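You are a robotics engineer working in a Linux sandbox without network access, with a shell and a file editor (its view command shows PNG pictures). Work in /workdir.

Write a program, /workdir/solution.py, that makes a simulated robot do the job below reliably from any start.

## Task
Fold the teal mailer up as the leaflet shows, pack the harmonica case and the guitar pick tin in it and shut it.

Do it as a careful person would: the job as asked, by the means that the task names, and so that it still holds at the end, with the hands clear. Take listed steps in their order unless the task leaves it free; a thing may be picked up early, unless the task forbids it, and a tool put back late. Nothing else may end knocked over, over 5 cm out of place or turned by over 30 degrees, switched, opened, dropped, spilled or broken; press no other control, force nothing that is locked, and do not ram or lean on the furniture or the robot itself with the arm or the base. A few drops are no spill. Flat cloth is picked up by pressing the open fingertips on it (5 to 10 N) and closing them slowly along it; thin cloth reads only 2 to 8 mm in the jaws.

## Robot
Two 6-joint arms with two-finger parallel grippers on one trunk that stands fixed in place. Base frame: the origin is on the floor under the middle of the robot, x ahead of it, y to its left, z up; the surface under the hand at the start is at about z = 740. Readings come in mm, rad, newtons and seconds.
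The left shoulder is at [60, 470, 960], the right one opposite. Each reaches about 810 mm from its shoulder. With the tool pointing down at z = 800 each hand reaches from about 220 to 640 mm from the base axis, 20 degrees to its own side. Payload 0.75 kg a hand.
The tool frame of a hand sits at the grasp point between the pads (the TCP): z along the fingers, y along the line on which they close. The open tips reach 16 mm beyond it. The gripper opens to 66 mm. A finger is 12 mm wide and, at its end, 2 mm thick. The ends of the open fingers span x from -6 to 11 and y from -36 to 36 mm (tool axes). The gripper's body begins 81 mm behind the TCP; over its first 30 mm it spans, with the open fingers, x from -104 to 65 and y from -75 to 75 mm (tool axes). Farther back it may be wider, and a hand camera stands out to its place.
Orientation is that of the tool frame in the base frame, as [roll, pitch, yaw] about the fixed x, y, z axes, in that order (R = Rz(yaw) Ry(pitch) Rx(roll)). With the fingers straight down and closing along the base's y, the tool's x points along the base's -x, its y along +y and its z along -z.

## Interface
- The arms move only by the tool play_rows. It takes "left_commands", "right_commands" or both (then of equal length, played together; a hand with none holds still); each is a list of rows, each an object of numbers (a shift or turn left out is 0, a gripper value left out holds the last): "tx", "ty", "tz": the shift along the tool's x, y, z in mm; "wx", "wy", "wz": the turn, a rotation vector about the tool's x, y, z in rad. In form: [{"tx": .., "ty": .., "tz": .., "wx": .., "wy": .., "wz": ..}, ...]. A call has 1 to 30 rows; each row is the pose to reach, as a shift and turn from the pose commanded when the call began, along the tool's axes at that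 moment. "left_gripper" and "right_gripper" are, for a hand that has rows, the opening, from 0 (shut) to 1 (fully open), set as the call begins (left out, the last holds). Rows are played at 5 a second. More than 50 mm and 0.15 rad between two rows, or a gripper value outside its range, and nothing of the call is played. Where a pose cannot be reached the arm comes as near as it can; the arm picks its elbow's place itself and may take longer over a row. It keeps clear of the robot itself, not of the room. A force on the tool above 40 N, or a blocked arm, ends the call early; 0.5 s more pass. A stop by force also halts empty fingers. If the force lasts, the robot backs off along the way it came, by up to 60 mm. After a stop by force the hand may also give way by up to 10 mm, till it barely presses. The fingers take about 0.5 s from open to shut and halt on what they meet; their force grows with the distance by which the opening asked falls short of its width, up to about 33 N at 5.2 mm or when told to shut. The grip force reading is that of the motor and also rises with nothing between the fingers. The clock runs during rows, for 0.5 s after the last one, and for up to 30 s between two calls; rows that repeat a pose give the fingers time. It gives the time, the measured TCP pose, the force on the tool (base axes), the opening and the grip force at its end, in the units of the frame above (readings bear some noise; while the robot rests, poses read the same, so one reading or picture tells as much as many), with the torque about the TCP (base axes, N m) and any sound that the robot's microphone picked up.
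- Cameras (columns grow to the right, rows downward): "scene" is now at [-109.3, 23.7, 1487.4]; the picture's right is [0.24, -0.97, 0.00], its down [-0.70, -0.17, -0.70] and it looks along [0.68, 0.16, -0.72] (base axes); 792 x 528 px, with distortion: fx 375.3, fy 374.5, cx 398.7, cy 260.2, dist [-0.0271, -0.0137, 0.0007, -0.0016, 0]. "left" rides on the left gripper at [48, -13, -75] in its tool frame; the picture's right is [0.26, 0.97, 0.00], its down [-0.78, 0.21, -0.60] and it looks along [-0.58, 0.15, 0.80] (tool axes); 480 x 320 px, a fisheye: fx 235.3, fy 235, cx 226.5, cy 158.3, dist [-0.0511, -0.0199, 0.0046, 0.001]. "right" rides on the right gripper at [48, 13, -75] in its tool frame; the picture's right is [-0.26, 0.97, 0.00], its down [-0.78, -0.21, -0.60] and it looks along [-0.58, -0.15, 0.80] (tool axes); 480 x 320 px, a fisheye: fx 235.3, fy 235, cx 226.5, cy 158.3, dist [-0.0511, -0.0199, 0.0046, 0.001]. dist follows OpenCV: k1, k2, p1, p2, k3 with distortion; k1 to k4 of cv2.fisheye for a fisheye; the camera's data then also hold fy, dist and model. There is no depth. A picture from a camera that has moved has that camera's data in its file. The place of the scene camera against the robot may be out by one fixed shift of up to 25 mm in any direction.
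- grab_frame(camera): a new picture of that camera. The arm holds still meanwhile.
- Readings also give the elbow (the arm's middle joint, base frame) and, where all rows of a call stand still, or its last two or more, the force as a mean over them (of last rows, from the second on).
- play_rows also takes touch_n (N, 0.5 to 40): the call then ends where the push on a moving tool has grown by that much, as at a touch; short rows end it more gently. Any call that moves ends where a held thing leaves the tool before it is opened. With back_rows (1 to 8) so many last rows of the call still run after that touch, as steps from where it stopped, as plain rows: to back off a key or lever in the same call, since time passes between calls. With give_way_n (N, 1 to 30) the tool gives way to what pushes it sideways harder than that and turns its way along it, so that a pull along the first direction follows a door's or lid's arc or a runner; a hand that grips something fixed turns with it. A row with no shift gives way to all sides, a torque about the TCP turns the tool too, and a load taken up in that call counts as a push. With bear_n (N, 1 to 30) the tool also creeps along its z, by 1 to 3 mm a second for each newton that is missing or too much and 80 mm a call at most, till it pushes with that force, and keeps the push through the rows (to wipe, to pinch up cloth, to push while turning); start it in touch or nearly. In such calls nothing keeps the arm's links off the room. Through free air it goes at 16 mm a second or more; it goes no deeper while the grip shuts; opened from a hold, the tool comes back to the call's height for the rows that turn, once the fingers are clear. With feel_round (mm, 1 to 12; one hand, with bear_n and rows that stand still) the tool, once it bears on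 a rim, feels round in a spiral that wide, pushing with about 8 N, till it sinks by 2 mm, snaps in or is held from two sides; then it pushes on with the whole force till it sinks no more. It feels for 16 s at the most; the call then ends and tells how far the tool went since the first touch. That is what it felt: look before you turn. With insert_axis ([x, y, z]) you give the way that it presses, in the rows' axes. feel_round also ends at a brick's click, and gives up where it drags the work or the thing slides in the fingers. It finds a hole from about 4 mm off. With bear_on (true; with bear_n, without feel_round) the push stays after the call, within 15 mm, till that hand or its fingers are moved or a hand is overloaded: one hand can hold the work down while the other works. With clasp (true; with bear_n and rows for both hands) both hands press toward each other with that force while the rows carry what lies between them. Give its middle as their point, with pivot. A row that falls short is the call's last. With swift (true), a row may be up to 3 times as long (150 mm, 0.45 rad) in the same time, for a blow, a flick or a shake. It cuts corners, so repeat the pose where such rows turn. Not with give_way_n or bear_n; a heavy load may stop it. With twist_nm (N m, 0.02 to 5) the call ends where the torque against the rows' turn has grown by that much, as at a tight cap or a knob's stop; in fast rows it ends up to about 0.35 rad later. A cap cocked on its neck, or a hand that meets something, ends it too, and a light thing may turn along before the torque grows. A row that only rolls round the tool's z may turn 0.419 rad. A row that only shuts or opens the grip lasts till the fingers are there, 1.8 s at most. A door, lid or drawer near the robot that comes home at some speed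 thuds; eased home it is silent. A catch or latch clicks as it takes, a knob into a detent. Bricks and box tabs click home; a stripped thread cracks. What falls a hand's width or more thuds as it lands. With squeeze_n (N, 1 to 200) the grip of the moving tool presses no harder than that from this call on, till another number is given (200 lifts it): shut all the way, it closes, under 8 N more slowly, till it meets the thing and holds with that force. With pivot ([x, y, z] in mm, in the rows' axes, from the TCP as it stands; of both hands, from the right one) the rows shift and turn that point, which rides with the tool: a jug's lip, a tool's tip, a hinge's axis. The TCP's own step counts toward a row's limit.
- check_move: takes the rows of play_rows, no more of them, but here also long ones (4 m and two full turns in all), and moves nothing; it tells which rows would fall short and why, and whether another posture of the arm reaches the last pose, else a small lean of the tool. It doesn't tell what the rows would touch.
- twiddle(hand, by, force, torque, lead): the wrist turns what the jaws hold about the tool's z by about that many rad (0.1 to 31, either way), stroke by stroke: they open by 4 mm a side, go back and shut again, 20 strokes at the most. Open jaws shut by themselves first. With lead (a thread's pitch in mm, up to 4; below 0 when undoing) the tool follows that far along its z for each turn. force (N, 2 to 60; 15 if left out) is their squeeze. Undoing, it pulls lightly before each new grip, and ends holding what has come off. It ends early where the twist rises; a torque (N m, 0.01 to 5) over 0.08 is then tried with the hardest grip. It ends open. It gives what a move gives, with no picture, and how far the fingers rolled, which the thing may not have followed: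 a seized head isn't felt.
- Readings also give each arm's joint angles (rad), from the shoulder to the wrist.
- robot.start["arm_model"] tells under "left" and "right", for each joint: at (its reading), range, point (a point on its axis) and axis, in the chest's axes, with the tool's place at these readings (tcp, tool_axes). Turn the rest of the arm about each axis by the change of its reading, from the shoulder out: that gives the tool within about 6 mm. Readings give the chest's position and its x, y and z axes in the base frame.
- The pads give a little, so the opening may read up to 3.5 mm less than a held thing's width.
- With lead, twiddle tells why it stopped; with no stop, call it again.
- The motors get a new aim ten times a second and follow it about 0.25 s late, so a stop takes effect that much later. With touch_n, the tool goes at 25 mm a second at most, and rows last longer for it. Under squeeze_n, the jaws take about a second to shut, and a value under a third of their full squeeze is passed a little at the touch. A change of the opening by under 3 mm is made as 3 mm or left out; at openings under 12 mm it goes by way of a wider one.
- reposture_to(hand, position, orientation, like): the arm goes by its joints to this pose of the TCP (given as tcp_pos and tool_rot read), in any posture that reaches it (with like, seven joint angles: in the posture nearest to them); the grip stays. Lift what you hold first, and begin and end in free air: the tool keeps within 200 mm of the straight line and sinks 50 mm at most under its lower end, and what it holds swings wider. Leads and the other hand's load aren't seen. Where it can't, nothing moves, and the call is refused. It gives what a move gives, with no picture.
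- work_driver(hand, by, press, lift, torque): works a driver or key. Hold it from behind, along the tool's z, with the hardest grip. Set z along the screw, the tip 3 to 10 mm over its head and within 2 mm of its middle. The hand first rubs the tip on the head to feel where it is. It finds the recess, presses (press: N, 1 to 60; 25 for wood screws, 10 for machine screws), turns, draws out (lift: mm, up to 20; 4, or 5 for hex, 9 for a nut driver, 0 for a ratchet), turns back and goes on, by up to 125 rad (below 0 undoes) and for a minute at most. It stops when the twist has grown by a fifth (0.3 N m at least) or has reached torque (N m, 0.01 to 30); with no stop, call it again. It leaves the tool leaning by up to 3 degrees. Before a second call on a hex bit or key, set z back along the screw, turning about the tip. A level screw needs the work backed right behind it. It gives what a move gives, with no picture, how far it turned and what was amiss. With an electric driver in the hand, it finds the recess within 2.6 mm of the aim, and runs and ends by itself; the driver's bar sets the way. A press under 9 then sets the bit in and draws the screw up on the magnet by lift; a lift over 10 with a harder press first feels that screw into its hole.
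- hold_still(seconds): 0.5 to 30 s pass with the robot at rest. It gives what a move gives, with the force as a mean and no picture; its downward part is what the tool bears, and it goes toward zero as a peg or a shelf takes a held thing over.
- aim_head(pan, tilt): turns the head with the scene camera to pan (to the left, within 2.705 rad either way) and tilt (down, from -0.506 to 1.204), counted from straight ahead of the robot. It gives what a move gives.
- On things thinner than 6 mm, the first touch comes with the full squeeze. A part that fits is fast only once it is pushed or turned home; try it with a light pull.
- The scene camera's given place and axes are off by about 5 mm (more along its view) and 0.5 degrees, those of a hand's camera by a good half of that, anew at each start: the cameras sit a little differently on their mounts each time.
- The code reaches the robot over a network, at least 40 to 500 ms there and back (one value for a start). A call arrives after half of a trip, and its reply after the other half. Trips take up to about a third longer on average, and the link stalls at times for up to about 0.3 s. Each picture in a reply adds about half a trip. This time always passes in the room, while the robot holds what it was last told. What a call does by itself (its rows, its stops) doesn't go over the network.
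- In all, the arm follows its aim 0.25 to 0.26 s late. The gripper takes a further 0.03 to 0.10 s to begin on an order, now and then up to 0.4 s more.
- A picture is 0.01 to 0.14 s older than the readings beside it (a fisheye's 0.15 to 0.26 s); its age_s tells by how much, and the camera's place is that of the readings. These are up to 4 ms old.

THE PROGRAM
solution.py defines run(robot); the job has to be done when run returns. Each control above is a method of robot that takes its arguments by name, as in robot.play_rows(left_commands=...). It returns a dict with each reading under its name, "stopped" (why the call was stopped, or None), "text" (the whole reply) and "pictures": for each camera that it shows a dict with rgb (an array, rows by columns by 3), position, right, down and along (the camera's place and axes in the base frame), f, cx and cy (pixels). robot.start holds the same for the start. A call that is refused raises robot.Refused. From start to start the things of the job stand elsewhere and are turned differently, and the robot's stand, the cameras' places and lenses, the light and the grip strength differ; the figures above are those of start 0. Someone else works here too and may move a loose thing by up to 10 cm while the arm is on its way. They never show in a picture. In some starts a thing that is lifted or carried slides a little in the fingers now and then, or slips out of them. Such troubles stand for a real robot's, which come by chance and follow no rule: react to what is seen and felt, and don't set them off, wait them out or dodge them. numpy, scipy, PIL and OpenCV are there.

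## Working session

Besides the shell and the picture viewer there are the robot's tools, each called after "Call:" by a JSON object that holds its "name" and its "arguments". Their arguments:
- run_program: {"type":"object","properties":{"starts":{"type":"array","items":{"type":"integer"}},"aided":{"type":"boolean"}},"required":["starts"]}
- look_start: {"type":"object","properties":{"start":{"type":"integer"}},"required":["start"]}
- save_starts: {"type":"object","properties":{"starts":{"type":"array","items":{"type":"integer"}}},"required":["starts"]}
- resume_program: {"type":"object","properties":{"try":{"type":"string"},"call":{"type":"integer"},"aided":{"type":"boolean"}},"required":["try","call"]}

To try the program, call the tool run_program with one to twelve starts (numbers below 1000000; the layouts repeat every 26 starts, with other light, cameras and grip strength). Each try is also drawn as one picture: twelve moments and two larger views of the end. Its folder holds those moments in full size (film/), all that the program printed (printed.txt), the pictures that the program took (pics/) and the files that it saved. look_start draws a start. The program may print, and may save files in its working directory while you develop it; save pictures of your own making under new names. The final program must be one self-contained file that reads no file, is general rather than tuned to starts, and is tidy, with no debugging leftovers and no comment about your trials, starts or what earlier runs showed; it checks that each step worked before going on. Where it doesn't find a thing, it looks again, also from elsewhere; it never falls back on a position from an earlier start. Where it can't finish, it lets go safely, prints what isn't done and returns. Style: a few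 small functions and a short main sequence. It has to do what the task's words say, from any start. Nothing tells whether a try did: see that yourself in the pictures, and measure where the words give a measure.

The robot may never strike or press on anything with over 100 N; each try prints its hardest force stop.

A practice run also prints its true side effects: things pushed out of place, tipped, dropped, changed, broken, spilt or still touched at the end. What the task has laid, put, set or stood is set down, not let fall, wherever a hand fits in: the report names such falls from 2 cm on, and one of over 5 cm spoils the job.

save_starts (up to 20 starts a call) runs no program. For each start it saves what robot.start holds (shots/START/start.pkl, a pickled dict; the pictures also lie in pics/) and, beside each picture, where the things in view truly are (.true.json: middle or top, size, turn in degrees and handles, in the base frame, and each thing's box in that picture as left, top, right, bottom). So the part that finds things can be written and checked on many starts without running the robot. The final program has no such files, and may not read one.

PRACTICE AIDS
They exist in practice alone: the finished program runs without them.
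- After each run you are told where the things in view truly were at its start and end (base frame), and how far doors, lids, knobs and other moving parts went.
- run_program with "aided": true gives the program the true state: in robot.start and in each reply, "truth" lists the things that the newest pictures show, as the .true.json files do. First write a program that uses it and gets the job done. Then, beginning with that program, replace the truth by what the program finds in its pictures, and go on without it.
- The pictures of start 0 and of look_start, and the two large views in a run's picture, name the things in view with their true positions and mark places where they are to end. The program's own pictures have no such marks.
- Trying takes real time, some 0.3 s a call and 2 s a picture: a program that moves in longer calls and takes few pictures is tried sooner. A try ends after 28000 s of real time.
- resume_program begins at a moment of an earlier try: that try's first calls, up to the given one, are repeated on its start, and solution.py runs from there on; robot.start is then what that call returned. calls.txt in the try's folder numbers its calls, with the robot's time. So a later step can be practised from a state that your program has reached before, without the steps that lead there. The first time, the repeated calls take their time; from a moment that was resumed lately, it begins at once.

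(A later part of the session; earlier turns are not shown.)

```bash
cd /workdir && cat f/d_arms.py f/g_main.py f/z_dev.py
```

```text
# ---------------------------------------------------------------- moving

JOINT_STIFFNESS = np.array([55, 290, 230, 60, 110, 20]) * 1e3  # N mm per rad


class Mishap(Exception):
    """A step didn't go as planned."""


def lean(ahead=0, outward=0, spin=0):
    """A tool pointing down, spun, and with its body leaning ahead and to its own side (degrees)."""
    return turn(np.radians([-outward, ahead, 0])) @ about("z", np.radians(spin)) @ np.diag([-1.0, 1, -1])


def spot(point, R, across=0):
    """The tool pose with the fingertip that is `across` mm outward of the jaws' middle at this point."""
    return pose(R, point - R @ (TIP + [0, across, 0]))


HOME = spot([330, 225, 140], lean(-10, 45, -10))
ROOM = on_table(0, 0, 0)


class Arm:
    """Where one arm truly is, and the commands that bring its soft, sticky joints to an aim."""

    def __init__(self, name, reply):
        self.name, self.s = name, SIDE[name]
        self.mirror = np.diag([1, self.s, 1, 1])
        self.offsets, self.way, self.trim = np.zeros(6), np.zeros(6), np.zeros((2, 6))
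        self.read(reply)
        self.reset()

    def read(self, reply):
        self.measured = pose(Rotation.from_euler("xyz", reply[self.name + "_tool_rot"]).as_matrix(),
                             reply[self.name + "_tcp_pos"])
        rounded = np.delete(reply[self.name + "_joint angles"], 2)
        exact = inverse(self.s, self.measured, rounded)
        self.joints = self.offsets + (rounded if exact is None or np.abs(exact - rounded).max() > 0.02 else exact)
        self.tool, self.width = forward(self.s, self.joints)[0], reply[self.name + "_width"]

    def relax(self):
        self.aim, self.planned = self.tool, self.joints

    def halt(self):
        """After a stop, the robot holds the arm where it is, against its sag."""
        self.command = forward(self.s, self.joints - self.offsets - self.sag_and_friction(self.joints)[0])[0]

    def reset(self):
        self.relax()
        self.halt()
        self.push = np.zeros(3)

    def posture(self, T, near):
        q = inverse(self.s, T, near)
        if q is None:
            raise Mishap(f"the {self.name} hand can't reach {T[:3, 3].round()}")
        return q

    def sag_and_friction(self, q):
        """How far the arm's weight and the friction keep each joint from its command."""
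        _, shoulder, elbow, wrist = forward(self.s, q)
        out = about("z", -self.s * q[0])[:, 0]
        load = -jacobian(self.s, q, [-20, 0, -100])[2]
        load[1:3] += np.array([0.3 * (elbow - shoulder) + 0.8 * (wrist - shoulder), 0.8 * (wrist - elbow)]) @ out
        return (load * [0, 19.5, 12, 40, 40, 0] * 1e-6 + self.trim[0],
                np.array([3.2, 3.5 + 0.012 * load[1], 6.5, 4.4, 4.2, 4.4]) * 1e-3 - self.trim[1])

    def command_for(self, T, push):
        """The next command on the way through T, ahead of it by the joints' sag, friction and the push (N)."""
        q = self.posture(T, self.planned)
        sag, friction = self.sag_and_friction(q)
        turning = np.abs(q - self.planned) > np.array([1, 1, 1.5, 3, 2, 4]) * 1e-3
        self.way = np.where(turning, np.sign(q - self.planned), self.way)
        self.aim, self.push, self.planned = T, push, np.where(turning, q, self.planned)
        lead = self.way * friction - sag + push @ jacobian(self.s, q, TIP) / JOINT_STIFFNESS
        return forward(self.s, q - self.offsets + lead)[0]

    def learn(self):
        """Trim the commands by what a move through free air has left over."""
        error = np.clip(self.joints - self.planned, -0.005, 0.005)
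        self.trim += 0.2 * np.array([error, error * self.way])
        self.planned = self.joints


class Hand:
    """One hand, or both as mirror images. Poses and pushes are in the mailer's frame, with v to the hand's own side."""

    def __init__(self, job, *arms):
        self.job, self.arms, self.arm, self.name = job, arms, arms[0], arms[0].name

    def named(self, panel):
        return panel if panel in PANELS else f"{self.name} {panel}"

    def angle(self, panel):
        return self.job.angles[self.named(panel)]

    def panel(self, panel, changes=()):
        """A panel's frame, as last seen but for these changed crease angles."""
        angles = {**self.job.angles, **{self.named(name): changes[name] for name in changes}}
        return self.arm.mirror @ folded(angles)[self.named(panel)] @ self.arm.mirror

    def to_base(self, arm, T, frame=None):
        return (self.job.frame if frame is None else frame) @ arm.mirror @ T @ arm.mirror

    def tip(self, across=0):
        return apply(self.arm.mirror @ inv(self.job.frame) @ self.arm.tool @ self.arm.mirror, TIP + [0, across, 0])

    def pushes(self, push):
        return {arm: push @ (self.job.frame @ arm.mirror)[:3, :3].T for arm in self.arms}

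    def swing(self, goal, frame=None):
        """Go there by the joints, through free air."""
        for arm in self.arms:
            self.job.swing(arm, self.to_base(arm, goal, frame))

    def home(self):
        self.swing(HOME, ROOM)
        if min(arm.width for arm in self.arms) < 60:
            self.grip(66)

    def go(self, *goals, push=(0, 0, 0), **options):
        """Go through the goals on straight lines, while the push changes evenly to this one."""
        self.job.go({arm: [self.to_base(arm, T) for T in goals] for arm in self.arms}, self.pushes(push), **options)

    def follow(self, path, pushes):
        self.job.play({arm: [self.to_base(arm, T) for T in path] for arm in self.arms}, self.pushes(pushes))

    def stay(self, push=(0, 0, 0), **options):
        self.job.go({arm: [arm.aim] for arm in self.arms}, self.pushes(push), step=5, **options)

    def relax(self):
        """Take the place where the hand has come to rest as its aim."""
        for arm in self.arms:
            arm.relax()

    def insist(self, limit=8):
        """Push harder, up to the limit (N), while a fingertip lags behind its aim."""
        for _ in range(3):
            pushes = {}
            for arm in self.arms:
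                lag, J = apply(arm.aim, TIP) - apply(arm.tool, TIP), jacobian(arm.s, arm.joints, TIP)
                push = arm.push + 0.8 * np.linalg.solve(J / JOINT_STIFFNESS @ J.T, lag)
                if np.linalg.norm(lag) > 3:
                    pushes[arm] = push * min(1, limit / np.linalg.norm(push))
            if pushes:
                self.job.go({arm: [arm.aim] for arm in pushes}, pushes, step=5, wait=1)

    def grip(self, width, squeeze=200):
        self.job.send({arm: [arm.command] for arm in self.arms}, width, squeeze_n=squeeze)

    def release(self, by=8):
        self.job.carrier = None
        self.grip(min(66, self.arm.width + by))

    def back_off(self, distance):
        self.job.go({arm: [backed(arm.aim, distance)] for arm in self.arms})


class Job:
    """The robot, and what is known of the mailer."""

    def __init__(self, robot):
        self.robot = robot
        self.arms = {name: Arm(name, robot.start) for name in SIDE}
        self.hands = {name: Hand(self, arm) for name, arm in self.arms.items()}
        self.both = Hand(self, *self.arms.values())
        self.camera_errors = dict.fromkeys(["scene", *SIDE], np.zeros(6))
        self.place, self.angles = np.zeros(3), dict.fromkeys(NAMES[1:], 0.0)
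        self.holder = self.held_at = self.carrier = self.picked_at = None
        self.clicks = 0

    @property
    def frame(self):
        return on_table(*self.place)

    def take(self, reply, may_stop=False):
        self.clicks += str(reply.get("heard")).count("click")
        for arm in self.arms.values():
            arm.read(reply)
        if reply["stopped"] and not may_stop:
            for arm in self.arms.values():
                arm.reset()
            raise Mishap(reply["stopped"])

    def send(self, commands, grip=None, **options):
        """Play the commands. The robot stops when a panel slides out of the fingers; then go on from there."""
        commands = subdivided([arm.command for arm in commands], commands, (45, 0.14))
        count, played = max(map(len, commands.values())), 30
        for arm, poses in commands.items():
            options[arm.name + "_commands"] = [dict(zip(("tx", "ty", "tz", "wx", "wy", "wz"), twist(arm.command, T).tolist()))
                                               for T in poses[:played]]
            if grip is not None:
                options[arm.name + "_gripper"] = grip / 66
        reply = self.robot.play_rows(**options)
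        for arm, poses in commands.items():
            arm.command = poses[:played][-1]
        slid_out = not self.carrier and "left the tool" in str(reply["stopped"])
        self.take(reply, slid_out)
        if slid_out:
            played = min([count - 1, *map(int, re.findall(r"row (\d+)", reply["stopped"]))])
            for arm in self.arms.values():
                commands.setdefault(arm, [arm.command] * count)
                arm.halt()
        if played < count:
            self.send({arm: poses[played:] for arm, poses in commands.items()})

    def play(self, paths, pushes, grip=None):
        """Play each arm's path, a pose to a row, with a push for each row or one for all."""
        self.send({arm: list(map(arm.command_for, path, np.broadcast_to(pushes[arm], (len(path), 3))))
                   for arm, path in paths.items()}, grip)

    def go(self, goals, pushes=None, step=30, wait=0, grip=None):
        """Move the arms through their goals at `step` mm a row; long steps are for free air."""
        paths = subdivided([arm.aim for arm in goals], goals, (step, 0.1))
        paths = {arm: path + path[-1:] * wait for arm, path in paths.items()}
        self.play(paths, {arm: np.linspace(arm.push, pushes[arm] if pushes else 0, len(path) + 1)[1:]
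                          for arm, path in paths.items()}, grip)
        if step >= 20:
            for arm in goals:
                arm.learn()

    def swing(self, arm, goal):
        """Reposture to the goal; where that is refused, to a pose above it, and go down from there."""
        if np.abs(goal - arm.aim).max() < 1e-6:
            return
        aim = arm.aim
        for lift in (0, 40, 90):
            q = arm.posture(raised(goal, lift), EASY_WRIST)
            arm.way, arm.planned = np.sign(q - arm.joints), q
            T = arm.command_for(raised(goal, lift), np.zeros(3))
            try:
                reply = self.robot.reposture_to(hand=arm.name, position=T[:3, 3].tolist(), like=np.insert(q, 2, 0).tolist(),
                                                orientation=Rotation.from_matrix(T[:3, :3]).as_euler("xyz").tolist())
            except self.robot.Refused:
                arm.aim, arm.planned = aim, arm.joints
                continue
            arm.command = T
            self.take(reply)
            arm.planned = arm.joints
            return self.go({arm: [goal]}) if lift else None
        raise Mishap(f"the {arm.name} arm finds no way to {goal[:3, 3].round()}")

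    def wait(self, seconds):
        self.take(self.robot.hold_still(seconds=seconds))

    def view(self, camera):
        view = View(self.robot.grab_frame(camera=camera)["pictures"][camera])
        if camera in SIDE:
            view.place = self.arms[camera].tool @ inv(self.arms[camera].measured) @ view.place
        view.place = moved(view.place, self.camera_errors[camera])
        return view

    def look(self, *doubtful):
        """See where the mailer is and how it is folded; the doubtful creases may be at any angle."""
        views = [self.view(camera) for camera in self.camera_errors if camera != self.holder]
        for lost in (False, True):
            place = search_mailer(views[0], self.angles, self.place[2]) if lost else self.place
            place, angles = track_mailer(views, place, self.angles, doubtful)
            confirmed, contradicted = support(views, place, angles)
            if confirmed > 30 + 2 * contradicted:
                self.place, self.angles = place, angles
                return
        raise Mishap("the mailer isn't seen as expected")

    def safe_height(self, name):
        """The height above the mailer from which this hand clears its side on the way home."""
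        return 190 if self.angles[name + " outer"] > 20 and self.angles[name + " inner"] < 60 else 110

    def hold(self, name, point, R, push=(0, 0, -16)):
        """Press the mailer down at this point with a hand's shut fingers, and keep it so."""
        if self.holder == name and np.allclose(point, self.held_at):
            return
        self.let_go()
        hand, before, T = self.hands[name], self.place, spot(point, R)
        hand.grip(0)
        hand.swing(backed(T, self.safe_height(name) - point[2]))
        hand.go(raised(T, 9))
        hand.go(raised(T, -1), step=5)
        hand.relax()
        hand.stay(push, wait=2)
        self.holder, self.held_at = name, point
        self.look()
        if (np.abs(self.place - before) > [15, 15, 0.12]).any():
            raise Mishap("the mailer has moved")

    def let_go(self):
        if self.holder:
            hand, self.holder = self.hands[self.holder], None
            hand.stay(wait=1)
            hand.back_off(self.safe_height(hand.name) - self.held_at[2])
            hand.home()

    def withdraw(self):
        """Put back what is carried, let go of everything and bring the hands home."""
        if self.carrier and self.arms[self.carrier].width > 15:
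            arm = self.arms[self.carrier]
            self.go({arm: [raised(arm.aim, max(0, TABLE + 115 - arm.aim[2, 3])), raised(self.picked_at, 85), raised(self.picked_at, 2)]},
                    step=15)
        for name, hand in self.hands.items():
            if name != self.holder and np.abs(hand.arm.tool - hand.to_base(hand.arm, HOME, ROOM)).max() > 25:
                hand.relax()
                hand.release()
                hand.back_off(90)
            if name != self.holder:
                hand.home()
        self.let_go()


# ---------------------------------------------------------------- the job

def attempt(job, name, step, *arguments):
    """Do a step, up to three times; after a mishap, withdraw and look at the mailer anew."""
    for tries in range(3):
        try:
            if tries:
                job.withdraw()
            if tries and step is not survey:
                job.look(*NAMES[1:])
            step(*arguments)
            return True
        except (Mishap, job.robot.Refused) as mishap:
            print(f"{name}: {mishap}")
    return False


def run(robot):
    job = Job(robot)
    left, right = job.hands.values()
    plan = [("find the mailer", survey, job),
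            ("move the harmonica case aside", park, left, "harmonica case"),
            ("move the pick tin aside", park, right, "guitar pick tin"),
            ("fold the back wall", fold_back, job),
            ("fold the front wall", fold_front, job),
            *[(f"fold the {hand.name} {wall} ear", fold_ear, hand, wall) for hand in (left, right) for wall in ("back", "front")],
            ("raise the right side", raise_side, right),
            ("raise the left side", raise_side, left),
            ("fold the side walls", fold_sides, job),
            ("seat the side walls", seat_sides, job),
            ("fold the tuck flap", fold_flap, left),
            ("fold the left wing", fold_wing, left),
            ("fold the right wing", fold_wing, right),
            ("pack the pick tin", pack, right, "guitar pick tin"),
            ("push the pick tin forward", push_forward, right, "guitar pick tin"),
            ("pack the harmonica case", pack, left, "harmonica case"),
            ("raise the lid", raise_lid, left),
            ("tuck the wings in", tuck_wings, job),
            ("tuck the flap in", tuck_flap, left),
            ("press the lid shut", press_lid, job)]
    while plan and attempt(job, *plan[0]):
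        plan.pop(0)
    attempt(job, "let go", job.withdraw)
    print("Not done: " + ", ".join(step[0] for step in plan) if plan else "The mailer is packed and shut.")

# ======== development only
import pickle, traceback
np.set_printoptions(suppress=True,linewidth=220,precision=1)
TN={'back':'back wall','front':'front wall','lid':'lid','flap':'tuck flap'}
for _h in SIDE: TN.update({_h+' outer':_h+' outer wall',_h+' top':_h+' wall top',_h+' inner':_h+' inner wall',_h+' wing':_h+' lid wing',_h+' front ear':_h+' front ear',_h+' back ear':_h+' back ear'})
LOG=[];DEV=dict(step='',job=None,truth=None,t=0)
class Stop(BaseException): pass
def snap(job): return dict(t=DEV['t'],step=DEV['step'],place=job.place.copy(),angles=dict(job.angles),arms={n:dict(tool=a.tool,aim=a.aim,push=a.push,width=a.width,joints=a.joints,offsets=a.offsets,measured=a.measured) for n,a in job.arms.items()})
class Proxy:
    def __init__(s,r): s.r=r
    def __getattr__(s,k):
        f=getattr(s.r,k)
        if k in('start','Refused'): return f
        def g(**a):
            try: r=f(**a)
            except s.r.Refused as e: LOG.append(dict(kind='note',text='REFUSED %s %s'%(k,e),t=DEV['t']));raise
            DEV['t']=r.get('time_s',DEV['t'])
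            if k=='grab_frame':
                DEV['truth']=r.get('truth');DEV['n']=DEV.get('n',0)+1
                LOG.append(dict(snap(DEV['job']),kind='pic',cam=a['camera'],data=dict(r['pictures'][a['camera']],rgb=cv2.imencode('.png',r['pictures'][a['camera']]['rgb'])[1]),truth=r.get('truth'),err=DEV['job'].camera_errors[a['camera']]))
            return r
        return g
def wrap(o,name):
    def deco(f):
        old=getattr(o,name);setattr(o,name,lambda *a,**k:f(old,*a,**k))
    return deco
@wrap(Job,'take')
def _(old,job,reply,*a):
    try: old(job,reply,*a)
    finally:
        st=[f for f in traceback.extract_stack() if f.filename==__file__ and f.name in globals() and f.name not in('run','attempt','_')]
        LOG.append(dict(snap(job),kind='move',where='%s:%d'%(st[-1].name,st[-1].lineno-globals()[st[-1].name].__code__.co_firstlineno) if st else '',reply={k:v for k,v in reply.items() if k not in('pictures','truth')}))
        if DEV['step'].startswith(TRACE): job.robot.grab_frame(camera='scene')
@wrap(Job,'look')
def _(old,job,*d):
    before=snap(job);ok=False
    try: old(job,*d);ok=True
    finally: LOG.append(dict(snap(job),kind='look',before=before,doubt=d,ok=ok,holder=job.holder))
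@wrap(Job,'__init__')
def _(old,job,robot): old(job,robot);DEV['job']=job
_attempt=attempt;_run=run
def attempt(job,name,step,*a):
    global RESUME
    if RESUME:
        if not name.startswith(RESUME['step']): return True
        job.place=np.array(RESUME['place']);job.angles=RESUME['angles'];job.camera_errors={k:np.array(v) for k,v in RESUME['err'].items()}
        for n,arm in job.arms.items(): arm.offsets=np.array(RESUME['offsets'][n])
        DEV['step']='resume';job.wait(.5);job.both.relax();RESUME=None
        for h in job.hands.values():
            if h.tip()[2]<100: h.back_off(100)
            h.home()
        job.look()
    DEV['step']=name
    def once(*a):
        try: step(*a)
        except Exception as e:
            LOG.append(dict(kind='note',text='MISHAP %s: %r'%(name,e),t=DEV['t']));DEV['bad']=DEV.get('bad',0)+1
            if DEV['bad']>MISHAPS: job.robot.grab_frame(camera='scene');raise Stop
            raise
    ok=_attempt(job,name,step if step is survey else once,*a)
    if name.startswith(LAST): EXTRA(job);raise Stop
    return ok
def run(robot):
    try: _run(Proxy(robot))
    except Stop: pass
    except Exception: LOG.append(dict(kind='note',text=traceback.format_exc(),t=DEV['t']));print(traceback.format_exc()[-600:])
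    finally: pickle.dump(LOG,open('log.pkl','wb'))
RESUME=None;TRACE=('-',);LAST='-';MISHAPS=5;EXTRA=lambda job:0
__file__=run.__code__.co_filename
```

```bash
cd /workdir && cat f/a_kin.py f/b_model.py; cat build rep tr res
```

```text
"""Fold the teal mailer, pack the harmonica case and the pick tin, and shut it."""
import re

import cv2
import numpy as np
from scipy.spatial.transform import Rotation

# ---------------------------------------------------------------- geometry (mm)

SIDE = {"left": 1, "right": -1}
OTHER = {"left": "right", "right": "left"}
TABLE = 740.0


def turn(vector):
    return cv2.Rodrigues(np.asarray(vector, float))[0]


def about(axis, angle):
    return turn(angle * np.eye(3)["xyz".index(axis)])


def pose(R=np.eye(3), p=(0, 0, 0)):
    T = np.eye(4)
    T[:3, :3], T[:3, 3] = R, p
    return T


def on_table(x, y, yaw):
    return pose(about("z", yaw), [x, y, TABLE])


def inv(T):
    return pose(T[:3, :3].T, -T[:3, :3].T @ T[:3, 3])


def apply(T, points):
    return np.asarray(points, float) @ T[:3, :3].T + T[:3, 3]


def raised(T, height):
    return pose(p=[0, 0, height]) @ T


def backed(T, distance):
    return T @ pose(p=[0, 0, -distance])


def unit(v):
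    return v / (np.linalg.norm(v, axis=-1, keepdims=True) + 1e-9)


def twist(A, B):
    """The shift and rotation vector from A to B, along A's axes."""
    D = inv(A) @ B
    return np.r_[D[:3, 3], Rotation.from_matrix(D[:3, :3]).as_rotvec()]


def moved(T, by):
    return T @ pose(turn(by[3:]), by[:3])


def subdivided(starts, goals, limits):
    """Paths of equal length from the starts through the goals, in steps within the limits (mm, rad)."""
    paths = {key: [start] for key, start in zip(goals, starts)}
    for stage in zip(*goals.values()):
        legs = np.array([twist(path[-1], goal) for path, goal in zip(paths.values(), stage)])
        count = 1 + int((np.linalg.norm(legs.reshape(-1, 2, 3), axis=2) / limits).max())
        for path, leg in zip(paths.values(), legs):
            path += [moved(path[-1], leg * (k + 1) / count) for k in range(count)]
    return {key: path[1:] for key, path in paths.items()}


def sind(degrees):
    return np.sin(np.radians(degrees))


def cosd(degrees):
    return np.cos(np.radians(degrees))


def steps(start, end, size=5):
    return np.linspace(start, end, int(abs(end - start) / size) + 2)[1:]


# ---------------------------------------------------------------- arm kinematics

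SHOULDER = np.array([60.0, 470.0, 960.0])
UPPER_ARM, UPPER_BEND, FOREARM, HAND = 305.94, 0.1974, 300.0, 199.7
JOINT_RANGE = np.array([[-3.05, -1.81, 0.04, -3.05, -1.83, -3.05], [3.05, 1.22, 3.10, 3.05, 2.19, 3.05]])
TOOL_ON_WRIST = about("y", np.pi / 2)
EASY_WRIST = np.array([0, 0, 0, 0, 0.6, 0])
TIP = np.array([3.0, 0, 16])


def forward(s, q):
    """Tool pose, and the places of shoulder, elbow and wrist, for the arm on side s."""
    shoulder = SHOULDER * [1, s, 1]
    R = about("z", -s * q[0])
    elbow = shoulder + UPPER_ARM * R @ [np.sin(q[1] + UPPER_BEND), 0, np.cos(q[1] + UPPER_BEND)]
    R = R @ about("y", q[1] + q[2] - np.pi / 2)
    wrist = elbow + FOREARM * R[:, 0]
    R = R @ about("x", -s * q[3]) @ about("y", q[4]) @ about("x", -s * q[5])
    return pose(R @ TOOL_ON_WRIST, wrist + HAND * R[:, 0]), shoulder, elbow, wrist


def inverse(s, T, near):
    """The joint angles closest to `near` that put the tool at T, or None."""
    d = T[:3, 3] - HAND * T[:3, 2] - SHOULDER * [1, s, 1]
    reach = np.linalg.norm(d)
    if not 120 < reach < UPPER_ARM + FOREARM - 1:
        return None
    azimuth = np.arctan2(d[1], d[0])
    lean = np.arccos(d[2] / reach) - np.arccos((UPPER_ARM**2 + reach**2 - FOREARM**2) / (2 * UPPER_ARM * reach))
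    bend = np.arccos((reach**2 - UPPER_ARM**2 - FOREARM**2) / (2 * UPPER_ARM * FOREARM))
    M = (about("z", azimuth) @ about("y", lean + bend - np.pi / 2)).T @ T[:3, :3] @ TOOL_ON_WRIST.T
    postures = [np.array([-s * azimuth, lean - UPPER_BEND, bend + UPPER_BEND,
                          -s * np.arctan2(flip * M[1, 0], -flip * M[2, 0]), flip * np.arccos(np.clip(M[0, 0], -1, 1)),
                          -s * np.arctan2(flip * M[0, 1], flip * M[0, 2])]) for flip in (1, -1)]
    q = min(postures, key=lambda q: np.abs(q - near).sum())
    return q if (JOINT_RANGE[0] < q).all() and (q < JOINT_RANGE[1]).all() else None


def jacobian(s, q, point):
    """How a point of the tool moves with each joint."""
    T, shoulder, elbow, wrist = forward(s, q)
    across, fore = about("z", -s * q[0])[:, 1], unit(wrist - elbow)
    axes = [[0, 0, -s], across, across, -s * fore, turn(-s * q[3] * fore) @ across, -s * T[:3, 2]]
    return np.cross(axes, apply(T, point) - np.array([shoulder, shoulder, elbow, wrist, wrist, wrist])).T


# ---------------------------------------------------------------- the mailer
# Its frame lies under the middle of the base: u toward the lid, v to the left, z up.
# Crease angles are in degrees, 0 on the flat blank, positive toward the inside.

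MID = 1.5  # half the card's thickness


def blank_panels():
    """For each panel: the panel it hangs on, its direction from the crease, the crease's distance, its outline."""
    def whole(half):
        return half + [(u, -v) for u, v in half[::-1]]

    panels = {"base": (None, (0, 0), 0, whole([(-54, 88.3), (54, 88.3)])),
              "front": ("base", (-1, 0), 54, whole([(-107, 4), (-118, 11), (-118, 85), (-54, 85)])),
              "back": ("base", (1, 0), 54, whole([(54, 85), (119, 85)])),
              "lid": ("back", (1, 0), 119, whole([(119, 77), (223.4, 77)])),
              "flap": ("lid", (1, 0), 223.4, whole([(223.4, 72.1), (264, 72.1), (276.5, 66.5), (282, 55)]))}
    ear = [(57.5, 85), (57.5, 134), (101.3, 134), (115.2, 110), (116.4, 85)]
    for hand, s in SIDE.items():
        for name, parent, crease, outline in (
                ("outer", "base", 88.3, [(-55.2, 88.3), (-55.2, 153.3), (55.2, 153.3), (55.2, 88.3)]),
                ("top", hand + " outer", 153.3, [(-51, 153.3), (-50.7, 160), (50.7, 160), (51, 153.3)]),
                ("inner", hand + " top", 160, [(-50.7, 160), (-48, 223.2), (48, 223.2), (50.7, 160)]),
                ("back ear", "back", 85, ear),
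                ("front ear", "front", 85, [(-u, v) for u, v in ear[::-1]]),
                ("wing", "lid", 77, [(122, 77), (123.3, 86.7), (140, 112.7), (166, 132.4), (198.7, 132.4), (217.5, 77)])):
            panels[f"{hand} {name}"] = (parent, (0, s), crease, [(u, s * v) for u, v in outline[::s]])
    return panels


PANELS = blank_panels()
NAMES = list(PANELS)
LOCKED = {"outer": 90, "top": 90, "inner": 90, "front ear": 90, "back ear": 90}
SPRUNG = {"outer": 50, "top": 48, "inner": 62}


def with_side(angles, side, state):
    return {**angles, **{f"{side} {panel}": angle for panel, angle in state.items()}}


def is_locked(angles, name):
    """Whether this crease belongs to a side wall whose tabs are home."""
    side, _, panel = name.partition(" ")
    return panel in LOCKED and angles[side + " inner"] + angles[side + " top"] > 170


def folded(angles):
    """For each panel, the move from its place in the flat blank to its place at these crease angles."""
    frames = {"base": np.eye(4)}
    for name in NAMES[1:]:
        parent, (du, dv), crease, _ = PANELS[name]
        R = turn(np.radians(angles.get(name, 0)) * np.array([dv, -du, 0]))
        pivot = np.array([du * crease, dv * crease, MID])
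        frames[name] = frames[parent] @ pose(R, pivot - R @ pivot)
    return frames


class Outline:
    """Sample points along the panels' borders, and which of them show as edges of the teal."""

    def __init__(self):
        self.map = np.full((600, 600), 255, np.uint8)
        rows = []
        for index, name in enumerate(NAMES):
            corners = np.array(PANELS[name][3], float)
            cv2.fillPoly(self.map, [np.round(corners + 300).astype(np.int32)], index)
            for a, b in zip(corners, np.roll(corners, -1, 0)):
                count, (du, dv) = max(1, int(np.linalg.norm(b - a) / 6)), unit(b - a)
                rows += [[*(a + (b - a) * (k + 0.5) / count), MID, -dv, du, 0, index] for k in range(count)]
        rows = np.array(rows)
        self.points, self.outward, self.panel = rows[:, :3], rows[:, 3:6], rows[:, 6].astype(int)
        self.cut = self.panel_at(self.points + 2.5 * self.outward) == 255

    def panel_at(self, points):
        cells = np.clip(points[..., :2] + 300.5, 0, 599).astype(int)
        return self.map[cells[..., 1], cells[..., 0]]

    def place(self, frames, which, points):
        """Where these samples are once their panels are folded."""
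        T = np.array(list(frames.values()))[self.panel[which]]
        return np.einsum("nij,nj->ni", T[:, :3, :3], points) + T[:, :3, 3]

    def depth(self, frames, eye, rays):
        """How far each ray goes until it meets card."""
        nearest = np.full(len(rays), np.inf)
        for index, T in enumerate(frames.values()):
            start, along = apply(inv(T), eye), rays @ T[:3, :3]
            t = (MID - start[2]) / (along[:, 2] + 1e-9)
            hit = (t > 0) & (self.panel_at(start + t[:, None] * along) == index)
            nearest[hit] = np.minimum(nearest[hit], t[hit])
        return nearest

    def seen_from(self, frames, eye):
        """The samples where teal ends against the room or a brown cut edge: index, point, outward way."""
        sight = self.points - np.array([apply(inv(T), eye) for T in frames.values()])[self.panel]
        away = unit(np.cross(np.cross(self.outward, [0, 0, 1]), sight))
        away *= np.sign((away * self.outward).sum(1))[:, None]
        points = self.points + MID * np.where(self.cut[:, None], -np.sign(sight) * [0, 0, 1], away)
        rays, past = (self.place(frames, slice(None), points + gap * away) - eye for gap in (0, 6))
        shown = self.depth(frames, eye, unit(rays)) > np.linalg.norm(rays, axis=1) - 4
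        against_room = np.isinf(self.depth(frames, eye, unit(past))) & (np.abs(unit(sight)[:, 2]) > 0.1)
        brown = self.cut & ((unit(sight) * self.outward).sum(1) < -0.3)
        which = np.flatnonzero(shown & (against_room | brown))
        return which, points[which], away[which]


OUTLINE = Outline()

#!/bin/bash
# ./build [python settings]  -> dev build ; ./build final -> final build
cd /workdir
if [ "$1" == final ]; then cat f/[a-g]_*.py > solution.py; else (cat f/*.py; echo -e "$1") > solution.py; fi
python3 -m py_compile solution.py
#!/usr/bin/env python3
"./rep RUN [step prefix for detail] ; RUN like 040 or 040_start3"
import sys;sys.path.insert(0,'/workdir')
from vt import *
short=lambda k:''.join(w[0] for w in k.split()) if ' ' in k else k[:2].upper()
def main(pat,det):
  for r in sorted(glob.glob('/workdir/runs/%s'%(pat if '_' in pat else pat+'*'))):
    L=pickle.load(open(r+'/log.pkl','rb'));print('==',r[14:],'t=%.0f'%L[-1]['t']);TA={};step=None;tp=None;shown={};worst=np.zeros(3)
    def changed():
        s=' '.join('%s %.0f'%(short(k),v) for k,v in TA.items() if abs(v-shown.get(k,0))>2.5);shown.update({k:v for k,v in TA.items() if abs(v-shown.get(k,0))>2.5});return s
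    for i,e in enumerate(L):
        if e['kind']=='note': print('  !! %.0f'%e['t'],e['text'][-330:]);continue
        d=det and e['step'].startswith(det)
        if e['kind']=='pic':
            if e['truth']:
                TA.update(tangles(e['truth']));p=tplace(e['truth']);tp=tp if p is None else p
                if d and L[i-1]['kind']=='move' and p is not None:
                    t=[t for t in e['truth'] if t['name']=='teal mailer'][0]['tilt'];print('          ',dp(tp,e['place']).round(),'tilt %d'%t if t else '',changed())
        elif e['kind']=='look':
            now={}
            for x in L[i-3:i]:
                if x['kind']=='pic' and x['truth']: now.update(tangles(x['truth']))
            if tp is None: TA.update(e['angles']);err=np.zeros(3)
            else: err=dp(e['place'],tp)
            bad=' '.join('%s %.0f(%.0f)'%(short(k),e['angles'][k],v) for k,v in now.items() if abs(e['angles'][k]-v)>(12 if k.endswith(('top','inner')) else 6));c=changed()
            if (d or not det) and (c or bad or d or np.abs(err-worst).max()>2.5): print('%4.0f %-22s'%(e['t'],e['step'].replace('the ','')),'%.0f %.0f %.0f'%(*e['place'][:2],np.degrees(e['place'][2])),'e%.0f,%.0f,%.0f'%tuple(err),'|',c,'| SEEN '+bad if bad else '','' if e['ok'] else 'LOST');worst=err
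        elif d:
            B=on_table(*e['place']);prev=[x for x in L[:i] if x['kind']=='move'][-1:] or [e];s=''
            for h,a in e['arms'].items():
                b=prev[0]['arms'][h]
                if np.abs(a['aim']-b['aim']).max()>1e-6 or abs(a['width']-b['width'])>1 or np.abs(a['push']-b['push']).max()>.1:
                    m=[1,SIDE[h],1];f=lambda v:','.join('%.0f'%x for x in v)
                    s+=' %s %s lag %s F %s w%.1f'%(h[0],f(apply(inv(B)@a['tool'],TIP)*m),f((apply(a['aim'],TIP)-apply(a['tool'],TIP))@B[:3,:3]*m),f(np.array(e['reply'][h+'_contact_force'])@B[:3,:3]*m),a['width'])
            x=[l for l in e['reply']['text'].split('\n') if l and not l.startswith(('left_','right_','chest','head','time_s','stop','left j','right j'))]
            print('  %4.0f %-14s'%(e['t'],e['where']),s,*x)
main(sys.argv[1],tuple(sys.argv[2:]))
#!/bin/bash
# ./tr RUN 'step prefix' 'regex on where' : compact trace
./rep "$1" "$2" | awk '/^ +\[/{printf " %s",$0;next}{printf "\n%s",$0}' | sed 's/  */ /g;s/\. /,/g;s/\.\]/]/' | grep -E "==|!!|${3:-.}" | cut -c1-210
#!/usr/bin/env python3
"./res RUN 'step prefix' 'settings' : dev build that resumes at the beginning of that step; prints the call number"
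import sys,subprocess,re;sys.path.insert(0,'/workdir')
from vt import *
r='/workdir/runs/'+sys.argv[1];L=pickle.load(open(r+'/log.pkl','rb'));i=[e.get('step','').startswith(sys.argv[2]) for e in L].index(True)
e=[x for x in L[:i] if 'place' in x][-1];err={x['cam']:x['err'].tolist() for x in L[:i] if x['kind']=='pic'}
R=dict(step=sys.argv[4] if len(sys.argv)>4 else sys.argv[2],place=e['place'].tolist(),angles={k:float(v) for k,v in e['angles'].items()},err={k:err[k] for k in['scene',*SIDE]},offsets={n:a['offsets'].tolist() for n,a in e['arms'].items()})
subprocess.run(['/workdir/build','RESUME=%r\n%s'%(R,sys.argv[3])]);print('t',e['t'])
print(*[l[:70] for l in open(r+'/calls.txt') if any(abs(float(x)-e['t'])<.8 for x in re.findall(r'(\d+\.\d+) s',l)[:1])],sep='\n')
```

```bash
cd /workdir && cat f/c_vision.py; cat vt.py ed.py dry2.py
```

```text
# ---------------------------------------------------------------- seeing

class View:
    """A picture, balanced on the robot's grey, with its camera's lens and place."""

    def __init__(self, picture):
        self.lens = picture
        self.place = pose(Rotation.from_matrix(np.c_[picture["right"], picture["down"], picture["along"]]).as_matrix(),
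                          picture["position"])
        rgb = cv2.GaussianBlur(picture["rgb"].astype(np.float32), (0, 0), 0.6) + 6
        low = rgb[-len(rgb) // 3::2, ::2].reshape(-1, 3)
        low = low[(low.min(1) > 20) & (low.max(1) < 1.4 * low.min(1))]
        grey = np.median(low[low[:, 1] <= np.percentile(low[:, 1], 60)], 0)
        self.rgb = rgb * (grey.mean() / grey)
        red, cyan = self.rgb[..., 0], self.rgb[..., 1:].mean(-1)
        teal = np.log(cyan / red)
        not_robot = (teal < -0.12) | (red > 1.8 * grey.mean())
        self.maps = np.dstack([cyan - red, teal, not_robot]).astype(np.float32)

    def project(self, points):
        """Pixels of points given in the camera's frame; far off the picture where the lens doesn't see them."""
        x, y, z = np.moveaxis(points, -1, 0)
        k, r = self.lens["dist"], np.hypot(x, y) + 1e-9
        angle = np.arctan2(r, z)
        if self.lens["model"] == "fisheye":
            scale = angle * np.polyval([*k[::-1], 1], angle**2) / r
            a, b = x * scale, y * scale
        else:
            x, y, r2 = x / z, y / z, (r / z)**2
            scale = np.polyval([k[4], k[1], k[0], 1], r2)
            a = x * scale + 2 * k[2] * x * y + k[3] * (r2 + 2 * x * x)
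            b = y * scale + 2 * k[3] * x * y + k[2] * (r2 + 2 * y * y)
        a = a + 9 * (angle > 1.1)
        return np.stack([self.lens["f"] * a + self.lens["cx"], self.lens["fy"] * b + self.lens["cy"]], -1)

    def sample(self, image, points):
        """The image's values at a 2-D array of base-frame points."""
        return cv2.remap(image, self.project(apply(inv(self.place), points)).astype(np.float32), None, cv2.INTER_LINEAR)

    def edges(self, T, frames, reach):
        """Match the mailer (T: its frame in the camera's) to teal's edges within `reach` mm of its outline.

        Gives the samples found, their points, edge pixels and normals,
        and for every sample a verdict: 1 where teal fades as it should, -1 where it plainly doesn't, else 0.
        """
        which, points, away = OUTLINE.seen_from(frames, inv(T)[:3, 3])
        along = np.cross(OUTLINE.outward[which], [0, 0, 1])
        at, beyond, ahead = (self.project(apply(T, OUTLINE.place(frames, which, points + d))) for d in (0, away, along))
        normal = unit(ahead - at) @ [[0, 1], [-1, 0]]
        scale = (normal * (beyond - at)).sum(1)[:, None]
        normal, reach = normal * np.sign(scale), np.clip(reach * np.abs(scale), 1.5, 1.2 * reach)
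        offsets = np.arange(-reach.max() - 3, reach.max() + 3.5, 0.5)
        lines = (at[:, None] + normal[:, None] * offsets.clip(-reach - 2.5, reach + 2.5)[..., None]).astype(np.float32)
        chroma, teal, not_robot = np.moveaxis(cv2.remap(self.maps, lines, None, cv2.INTER_LINEAR), -1, 0)
        edge = (teal[:, :-10] > 0.4) & (teal[:, :-10] - teal[:, 7:-3] > 0.3) & (not_robot[:, 7:-3] + not_robot[:, 10:] > 0.5)
        drop = (chroma[:, 3:-7] - chroma[:, 7:-3]) / (np.abs(chroma[:, :-10]) + 20)
        strength = edge * np.minimum(drop, 0.6 + 0.1 * drop) * (1 - 0.6 * (offsets[5:-5] / reach)**2)
        strength[np.abs(offsets[5:-5]) > reach] = 0
        found = strength.max(1) > 0.1
        first = strength.argmax(1)[found]
        profile = np.minimum.accumulate(np.take_along_axis(chroma[found], first[:, None] + np.arange(11), 1), 1)
        level = (profile[:, :1] + np.maximum(profile[:, -1:], profile[:, -1:] / 2)) / 2
        crossing = offsets[first] + 0.5 * np.clip((profile[:, :-1] - level) / (1e-6 - np.diff(profile)), 0, 1).sum(1)
        fades = (teal.max(1) > 0.4) & (teal.clip(0.1) < 0.7 * np.maximum.accumulate(teal, 1)).any(1)
        verdicts = np.zeros(len(OUTLINE.cut))
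        verdicts[which] = np.where(fades, 1, -1) * (((teal < 0.25) & (not_robot < 0.5)).mean(1) < 0.3)
        return which[found], points[found], at[found] + normal[found] * crossing[:, None], normal[found], verdicts


def fit_edges(views, model, x, sigma, reaches):
    """Adjust x, trusted to sigma, until model(x) = (mailer frame in each camera, crease angles) fits the views."""
    def misfit(z):
        places, angles = model(x + z * sigma)
        frames = folded(angles)
        return np.concatenate([((view.project(apply(T, OUTLINE.place(frames, which, points))) - pixels) * normals).sum(1)
                               for view, T, (which, points, pixels, normals, _) in zip(views, places, matches)])

    z = np.zeros(len(x))
    for reach in reaches:
        places, angles = model(x + z * sigma)
        matches = [view.edges(T, folded(angles), reach) for view, T in zip(views, places)]
        error = misfit(z)
        J = np.stack([(misfit(z + 0.01 * e) - error) / 0.01 for e in np.eye(len(z))], 1)
        J[np.abs(J).max(1) > 1000] = 0
        step, spread = np.zeros(len(z)), 0.4 + reach / 10
        for width in (4, 2, 1, 1):
            weighted = J.T / ((2 * spread)**2 + (2 * (error + J @ step) / width)**2)
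            step = -np.linalg.solve(weighted @ J + np.eye(len(z)), weighted @ error + z)
        z += step
    return x + z * sigma


def support(views, place, angles, samples=True):
    """How many of these outline samples the views confirm, and how many they contradict."""
    verdicts = np.array([view.edges(inv(view.place) @ on_table(*place), folded(angles), 3.5)[-1] for view in views]) * samples
    return np.array([(verdicts > 0).sum(), (verdicts < 0).sum()])


def search_mailer(view, angles, yaw):
    """Its rough place (x, y, yaw): where on the table its shape covers the most teal."""
    inner = np.flatnonzero(OUTLINE.panel_at(OUTLINE.points - 5 * OUTLINE.outward) == OUTLINE.panel)[::3]
    points = OUTLINE.place(folded(angles), inner, (OUTLINE.points - 5 * OUTLINE.outward)[inner])
    is_teal = (view.maps[..., 1] > 0.4) & (np.abs(np.log(view.rgb[..., 1] / view.rgb[..., 2])) < 0.2)
    evidence = cv2.GaussianBlur(np.where(is_teal, 1, -view.maps[..., 2]).astype(np.float32), (0, 0), 2)
    best = np.array([380, 0, yaw])
    for span in ([220, 300, 1.3], [30, 30, 0.2]):
        grid = np.linspace(best - span, best + span, 21)
        shifts = np.array([(x, y, TABLE) for x in grid[:, 0] for y in grid[:, 1]])
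        scores = [view.sample(evidence, shifts[:, None] + points @ about("z", a).T).mean(1) for a in grid[:, 2]]
        a, xy = np.unravel_index(np.argmax(scores), np.shape(scores))
        best = np.r_[shifts[xy, :2], grid[a, 2]]
    return best


def fit_mailer(views, place, angles, reaches):
    """Its exact place and crease angles, from rough ones."""
    def model(x):
        return [inv(view.place) @ on_table(*x[:3]) for view in views], dict(zip(NAMES[1:], x[3:]))

    guess = [angles[name] for name in NAMES[1:]]
    doubt = [0 if is_locked(angles, name) else 1 if abs(angles[name]) < 3 else 8 for name in NAMES[1:]]
    x = fit_edges(views, model, np.r_[place, guess], np.r_[15, 15, 0.1, doubt], reaches)
    return x[:3], model(x)[1]


def scan_crease(views, place, angles, name, doubtful):
    """The angle of one crease: the expected one, unless the views clearly support another."""
    panels = [index for index, panel in enumerate(NAMES) if name in (panel, PANELS[panel][0])]
    samples = OUTLINE.cut & np.isin(OUTLINE.panel, panels)
    if is_locked(angles, name) or not doubtful and support(views, place, angles, samples) @ [1, -1] > -5:
        return angles[name]
    best = max([angles[name], *range(-60, 115, 6)],
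               key=lambda a: support(views, place, {**angles, name: a}, samples) @ [1, -0.5] - min(9, abs(a - angles[name]) / 3))
    return max([angles[name], best], key=lambda a: support(views, place, {**angles, name: a}) @ [1, -1])


def track_mailer(views, place, angles, doubtful):
    """Its place and crease angles now, from the expected ones."""
    place, angles = fit_mailer(views, fit_mailer(views, place, angles, (22, 18, 14, 10, 7))[0], angles, (9, 6, 4, 3))
    for side in SIDE:
        if angles[side + " inner"] + angles[side + " top"] > 80:
            angles = max((with_side(angles, side, state) for state in (LOCKED, SPRUNG)),
                         key=lambda option: support(views, place, option) @ [1, -1])
    for name in dict.fromkeys([*doubtful, *NAMES[1:]]):
        angles[name] = scan_crease(views, place, angles, name, name in doubtful)
    return fit_mailer(views, place, angles, (6, 4, 3))


def fit_robot(scene, shots, place):
    """Joint offsets, camera errors and the flat blank's place, from shots (hand, joint angles, view) of it."""
    def model(x):
        blank, arms = on_table(*x[:3]), dict(zip(SIDE, x[9:].reshape(2, 2, 6)))
        cameras = [moved(forward(SIDE[hand], q + arms[hand][0])[0] @ mount, arms[hand][1])
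                   for (hand, q, _), mount in zip(shots, mounts)]
        return [inv(C) @ blank for C in [moved(scene.place, x[3:9])] + cameras], {}

    mounts = [inv(forward(SIDE[hand], q)[0]) @ view.place for hand, q, view in shots]
    arm = [0.008, 0.008, 0.008, 0.025, 0.025, 0.025, 2.5, 2.5, 2.5, 0.004, 0.004, 0.004]
    sigma = np.array([20, 20, 0.05] + [12] * 3 + [0.008] * 3 + arm * 2)
    x = fit_edges([scene] + [view for _, _, view in shots], model, np.r_[place, np.zeros(30)], sigma,
                  (50, 35, 20, 12, 7, 4, 3))
    arms = dict(zip(SIDE, x[9:].reshape(2, 2, 6)))
    return x[:3], {hand: arms[hand][0] for hand in SIDE}, {"scene": x[3:9], **{hand: arms[hand][1] for hand in SIDE}}


def is_red(r, g, b):
    return r > 1.5 * g


def is_yellow(r, g, b):
    return (g > 1.75 * b) & (r < 1.3 * g)


ITEMS = {"harmonica case": (is_red, (108, 40, 22)), "guitar pick tin": (is_yellow, (72, 46, 18))}


def find_item(view, name, floor=TABLE):
    """The item's place (x, y, yaw of its long side), or None: a patch of its colour that has its footprint."""
    coloured, (length, width, height) = ITEMS[name]
    mask = coloured(*np.moveaxis(view.rgb, -1, 0)).astype(np.uint8)
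    for patch in cv2.findContours(cv2.morphologyEx(mask, cv2.MORPH_CLOSE, np.ones((3, 3))),
                                  cv2.RETR_EXTERNAL, cv2.CHAIN_APPROX_SIMPLE)[0]:
        cv2.fillPoly(mask, [patch], 1)
    cells = np.dstack(np.meshgrid(np.arange(120, 680), np.arange(-650, 650), floor))
    footprint = np.minimum(*(view.sample(mask.astype(np.float32), cells + [0, 0, z]) for z in (2, height))) > 0.5
    matches = []
    for patch in cv2.findContours(footprint.astype(np.uint8), cv2.RETR_EXTERNAL, cv2.CHAIN_APPROX_SIMPLE)[0]:
        (x, y), sides, degrees = cv2.minAreaRect(patch)
        misfit = max(abs(max(sides) - length), abs(min(sides) - width))
        if misfit < 10 and cv2.contourArea(patch) > 0.65 * length * width:
            matches.append((misfit, x + 120, y - 650, np.radians(degrees + 90 * (sides[0] < sides[1]))))
    return np.array(min(matches)[1:]) if matches else None


def find_packed(view, name, frame):
    """How far the item's colour spreads in the folded mailer (least u, greatest u, middle v), or None."""
    coloured, (length, width, height) = ITEMS[name]
    cells = np.dstack(np.meshgrid(np.arange(-52, 53), np.arange(-78, 79), 3 + height))
    mask = coloured(*np.moveaxis(view.sample(view.rgb, apply(frame, cells)), -1, 0)).astype(np.uint8)
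    for patch in cv2.findContours(cv2.morphologyEx(mask, cv2.MORPH_CLOSE, np.ones((3, 3))),
                                  cv2.RETR_EXTERNAL, cv2.CHAIN_APPROX_SIMPLE)[0]:
        cv2.fillPoly(mask, [cv2.convexHull(patch)], 1)
    u, v, _ = cells[cv2.medianBlur(mask, 7) > 0].T
    return (*np.percentile(u, [1, 99]), np.median(v)) if len(u) > 0.2 * length * width else None


def free_depth(view):
    """How far ahead the table is clear in the middle, up to the white leaflet."""
    ahead = np.arange(480, 800, 4)
    rgb = view.sample(view.rgb, np.dstack(np.meshgrid(ahead, np.arange(-90, 91, 6), TABLE)))
    white = (rgb.max(-1) < 1.25 * rgb.min(-1)) & (rgb.min(-1) > np.median(rgb[:, :20, 1]))
    return min(ahead[white.sum(0) > 4], default=ahead[-1])


import pickle,json,sys,time,glob
for f in('a_kin','b_model','c_vision'): exec(open(f'/workdir/f/{f}.py').read())
np.set_printoptions(suppress=True,linewidth=220,precision=1)
TN={'back':'back wall','front':'front wall','lid':'lid','flap':'tuck flap'}
for _h in SIDE: TN.update({_h+' outer':_h+' outer wall',_h+' top':_h+' wall top',_h+' inner':_h+' inner wall',_h+' wing':_h+' lid wing',_h+' front ear':_h+' front ear',_h+' back ear':_h+' back ear'})
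def tplace(T,name='teal mailer'):
    m=[t for t in T if t['name']==name]
    return np.r_[m[0]['centre'][:2],np.radians(m[0]['yaw']+90)] if m else None
def tangles(T): return {k:t['now'] for t in T for k,n in TN.items() if t['name']=='teal mailer '+n}
def dp(a,b,per=360): d=a-b;d[2]=(np.degrees(d[2])+per/2)%per-per/2;return d
def draw(view,place,angles,z=3,crop=None):
    T=inv(view.place)@on_table(*place);fr=folded(angles);im=cv2.resize(view.lens['rgb'],None,fx=z,fy=z,interpolation=cv2.INTER_CUBIC)
    w,p,_=OUTLINE.seen_from(fr,inv(T)[:3,3]);m=view.edges(T,fr,3.5);Q=view.project(apply(T,OUTLINE.place(fr,w,p)))
    for i,x in zip(w,Q): cv2.circle(im,tuple(map(int,((x+.5)*z).clip(-9,9999))),2 if z>2 else 1,(255,255,0) if i in m[0] else (255,0,0) if i in m[4] else (0,0,255),-1)
    if crop:
        c=view.project(apply(T,[40,0,30]))*z;x,y=np.clip(c-np.array(crop)/2,0,np.array(im.shape[1::-1])-crop).astype(int);im=im[y:y+crop[1],x:x+crop[0]]
    return im
def sheet(ims,n=3):
    ims=list(ims)+[ims[0]*0]*(-len(ims)%n);cv2.imwrite('/workdir/v/a.png',np.vstack([np.hstack(ims[i:i+n]) for i in range(0,len(ims),n)])[...,::-1])
FLAT=dict.fromkeys(NAMES[1:],0)
def looks(run):
    "(look entry, views, true place, true angles) for each look of a run"
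    L=pickle.load(open('/workdir/runs/%s/log.pkl'%run,'rb'));TA=dict(FLAT);tp=None
    for i,e in enumerate(L):
        if e['kind']=='pic' and e['truth']:
            TA.update(tangles(e['truth']));p=tplace(e['truth']);tp=tp if p is None else p
        if e['kind']=='look':
            P=[]
            for x in L[i-1::-1]:
                if x['kind']!='pic' or x['cam'] in [p['cam'] for p in P]: break
                P.insert(0,x)
            yield e,(lambda P=P:[mkview(x) for x in P]),tp,dict(TA)
def mkview(x):
    v=View(dict(x['data'],rgb=cv2.imdecode(x['data']['rgb'],1)));c=x['cam'];v.cam=c
    if c in SIDE: v.place=x['arms'][c]['tool']@inv(x['arms'][c]['measured'])@v.place
    v.place=moved(v.place,x['err']);v.arms=x['arms'];return v
def ed(f,*pairs):
    f='/workdir/f/'+f+'.py';s=open(f).read()
    for a,b in zip(pairs[::2],pairs[1::2]):
        if '…' in a:
            x,y=a.split('…');assert s.count(x)==1,(x,s.count(x));i=s.index(x);j=s.index(y,i+len(x));s=s[:i]+b+s[j:]
        else:
            assert s.count(a)==1,(a,s.count(a));s=s.replace(a,b)
    open(f,'w').write(s)
"dry run of the f/ build: python3 dry2.py starts... ; env ONLY=step prefix, ALL=1 also fingers"
import sys,os,numpy as np,dry
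from dry import *
DEPTH=[704,612,668,668,660,660,732,660,676,660,640,700,676,660,688,712,688,700,636,712,700,712,648,660,628,664]
for n in map(int,sys.argv[1:]):
    g={'__name__':'x'};exec(compile(open('/workdir/solution.py').read(),'sol','exec'),g);m=Mock(n);Mock.rep={};Mock.last={};G=g['DEV']
    g['JOINT_STIFFNESS']*=1e6;g['TRACE']=('-',);g['MISHAPS']=0
    class P:
        @property
        def ang(s): return dict(G['job'].angles,**G.get('ang',{}))
    m.proxy=P();m.B=lambda:G['job'].frame
    T={t['name']:np.r_[t['centre'][:2],np.radians(t['yaw']+90)] for t in m.r['truth'] if 'yaw' in t and 'centre' in t}
    class V: place=np.eye(4)
    g['Job'].view=lambda s,c:V();g['search_mailer']=lambda *a:T['teal mailer'];g['support']=lambda *a:np.array([200,0])
    g['fit_robot']=lambda s,sh,p:(p,dict.fromkeys(SIDE,np.zeros(6)),dict.fromkeys(['scene',*SIDE],np.zeros(6)))
    g['Job'].look=lambda j,*d:j.angles.update({'lid':-37,d[0]:68} if len(d)==1 and d[0].endswith('wing') else {'lid':-40,'back':84} if len(d)==1 and d[0].endswith('back ear') else {'back':89} if j.angles['left inner']==90 else {});g['free_depth']=lambda v:DEPTH[n];g['find_item']=lambda v,k,*a:T[k];m.check_move=lambda **k:dict(text='')
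    g['fit_mailer']=lambda v,p,a,r:(p,a);seen=[]
    def fp(v,k,B):
        if np.linalg.norm(T[k][:2]-B[:2,3])<70: seen.append(k);return (-19,27,-32) if len(seen)<3 else (-43,0,-32)
    g['find_packed']=fp
    oldp=m.panels;m.panels=lambda *a:oldp(*a) if os.environ.get('PANELS') and G['step'].startswith(tuple(os.environ.get('ONLY','').split(','))) else 0
    old=m.play_rows;held={};where={}
    def play(**a):
        r=old(**a);r['time_s']=m.n
        for h,(k,v) in zip(SIDE,g['ITEMS'].items()):
            if h+'_gripper' in a:
                if a[h+'_gripper']==0:
                    if a.get('squeeze_n')==16: r['heard']='click '*4
                    if 18<a.get('squeeze_n',200)<25: held[h]=m.T[h][:2,3]-T[k][:2]
                    r[h+'_width']=m.r[h+'_width']=v[1][1] if h in held else 3
                elif h in held: T[k]=np.r_[m.T[h][:2,3]-held.pop(h),T[k][2]]
        return r
    m.play_rows=play;g['pickle']=type('p',(),{'dump':lambda *a:0});g['open']=lambda *a:0;m.grab_frame=lambda camera:dict(pictures=m.start['pictures'])
    oi=g['Job'].swing
    def sw(j,arm,goal):
        q=g['inverse'](arm.s,goal,g['EASY_WRIST'])
        if q is not None:
            f=q.copy();f[3]-=np.pi*np.sign(q[3]);f[4]*=-1;f[5]-=np.pi*np.sign(q[5]);d=np.abs(f-g['EASY_WRIST']).sum()-np.abs(q-g['EASY_WRIST']).sum()
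            if d<1: print('   branch margin',G['step'],arm.name,round(d,2),q[3:].round(1))
        return oi(j,arm,goal)
    g['Job'].swing=sw
    g['run'](m);W={e['t']:e for e in g['LOG'] if e['kind']=='move'}
    print('== start',n,m.n,'calls',m.rows,'rows',*[e['text'][-300:] for e in g['LOG'] if e['kind']=='note'])
    for k,v in m.rep.items():
        o={}
        for d,c in v:
            if c in W and W[c]['step'].startswith(tuple(os.environ.get('ONLY','').split(','))): o[W[c]['where']]=min(d,o.get(W[c]['where'],d))
        if o and (os.environ.get('PANELS') or '/' not in k) and 'sing' not in k: print('  ',k+':',' '.join('%s(%g)'%(a,round(b,2 if abs(b)<1 else 0)) for a,b in o.items()))
```

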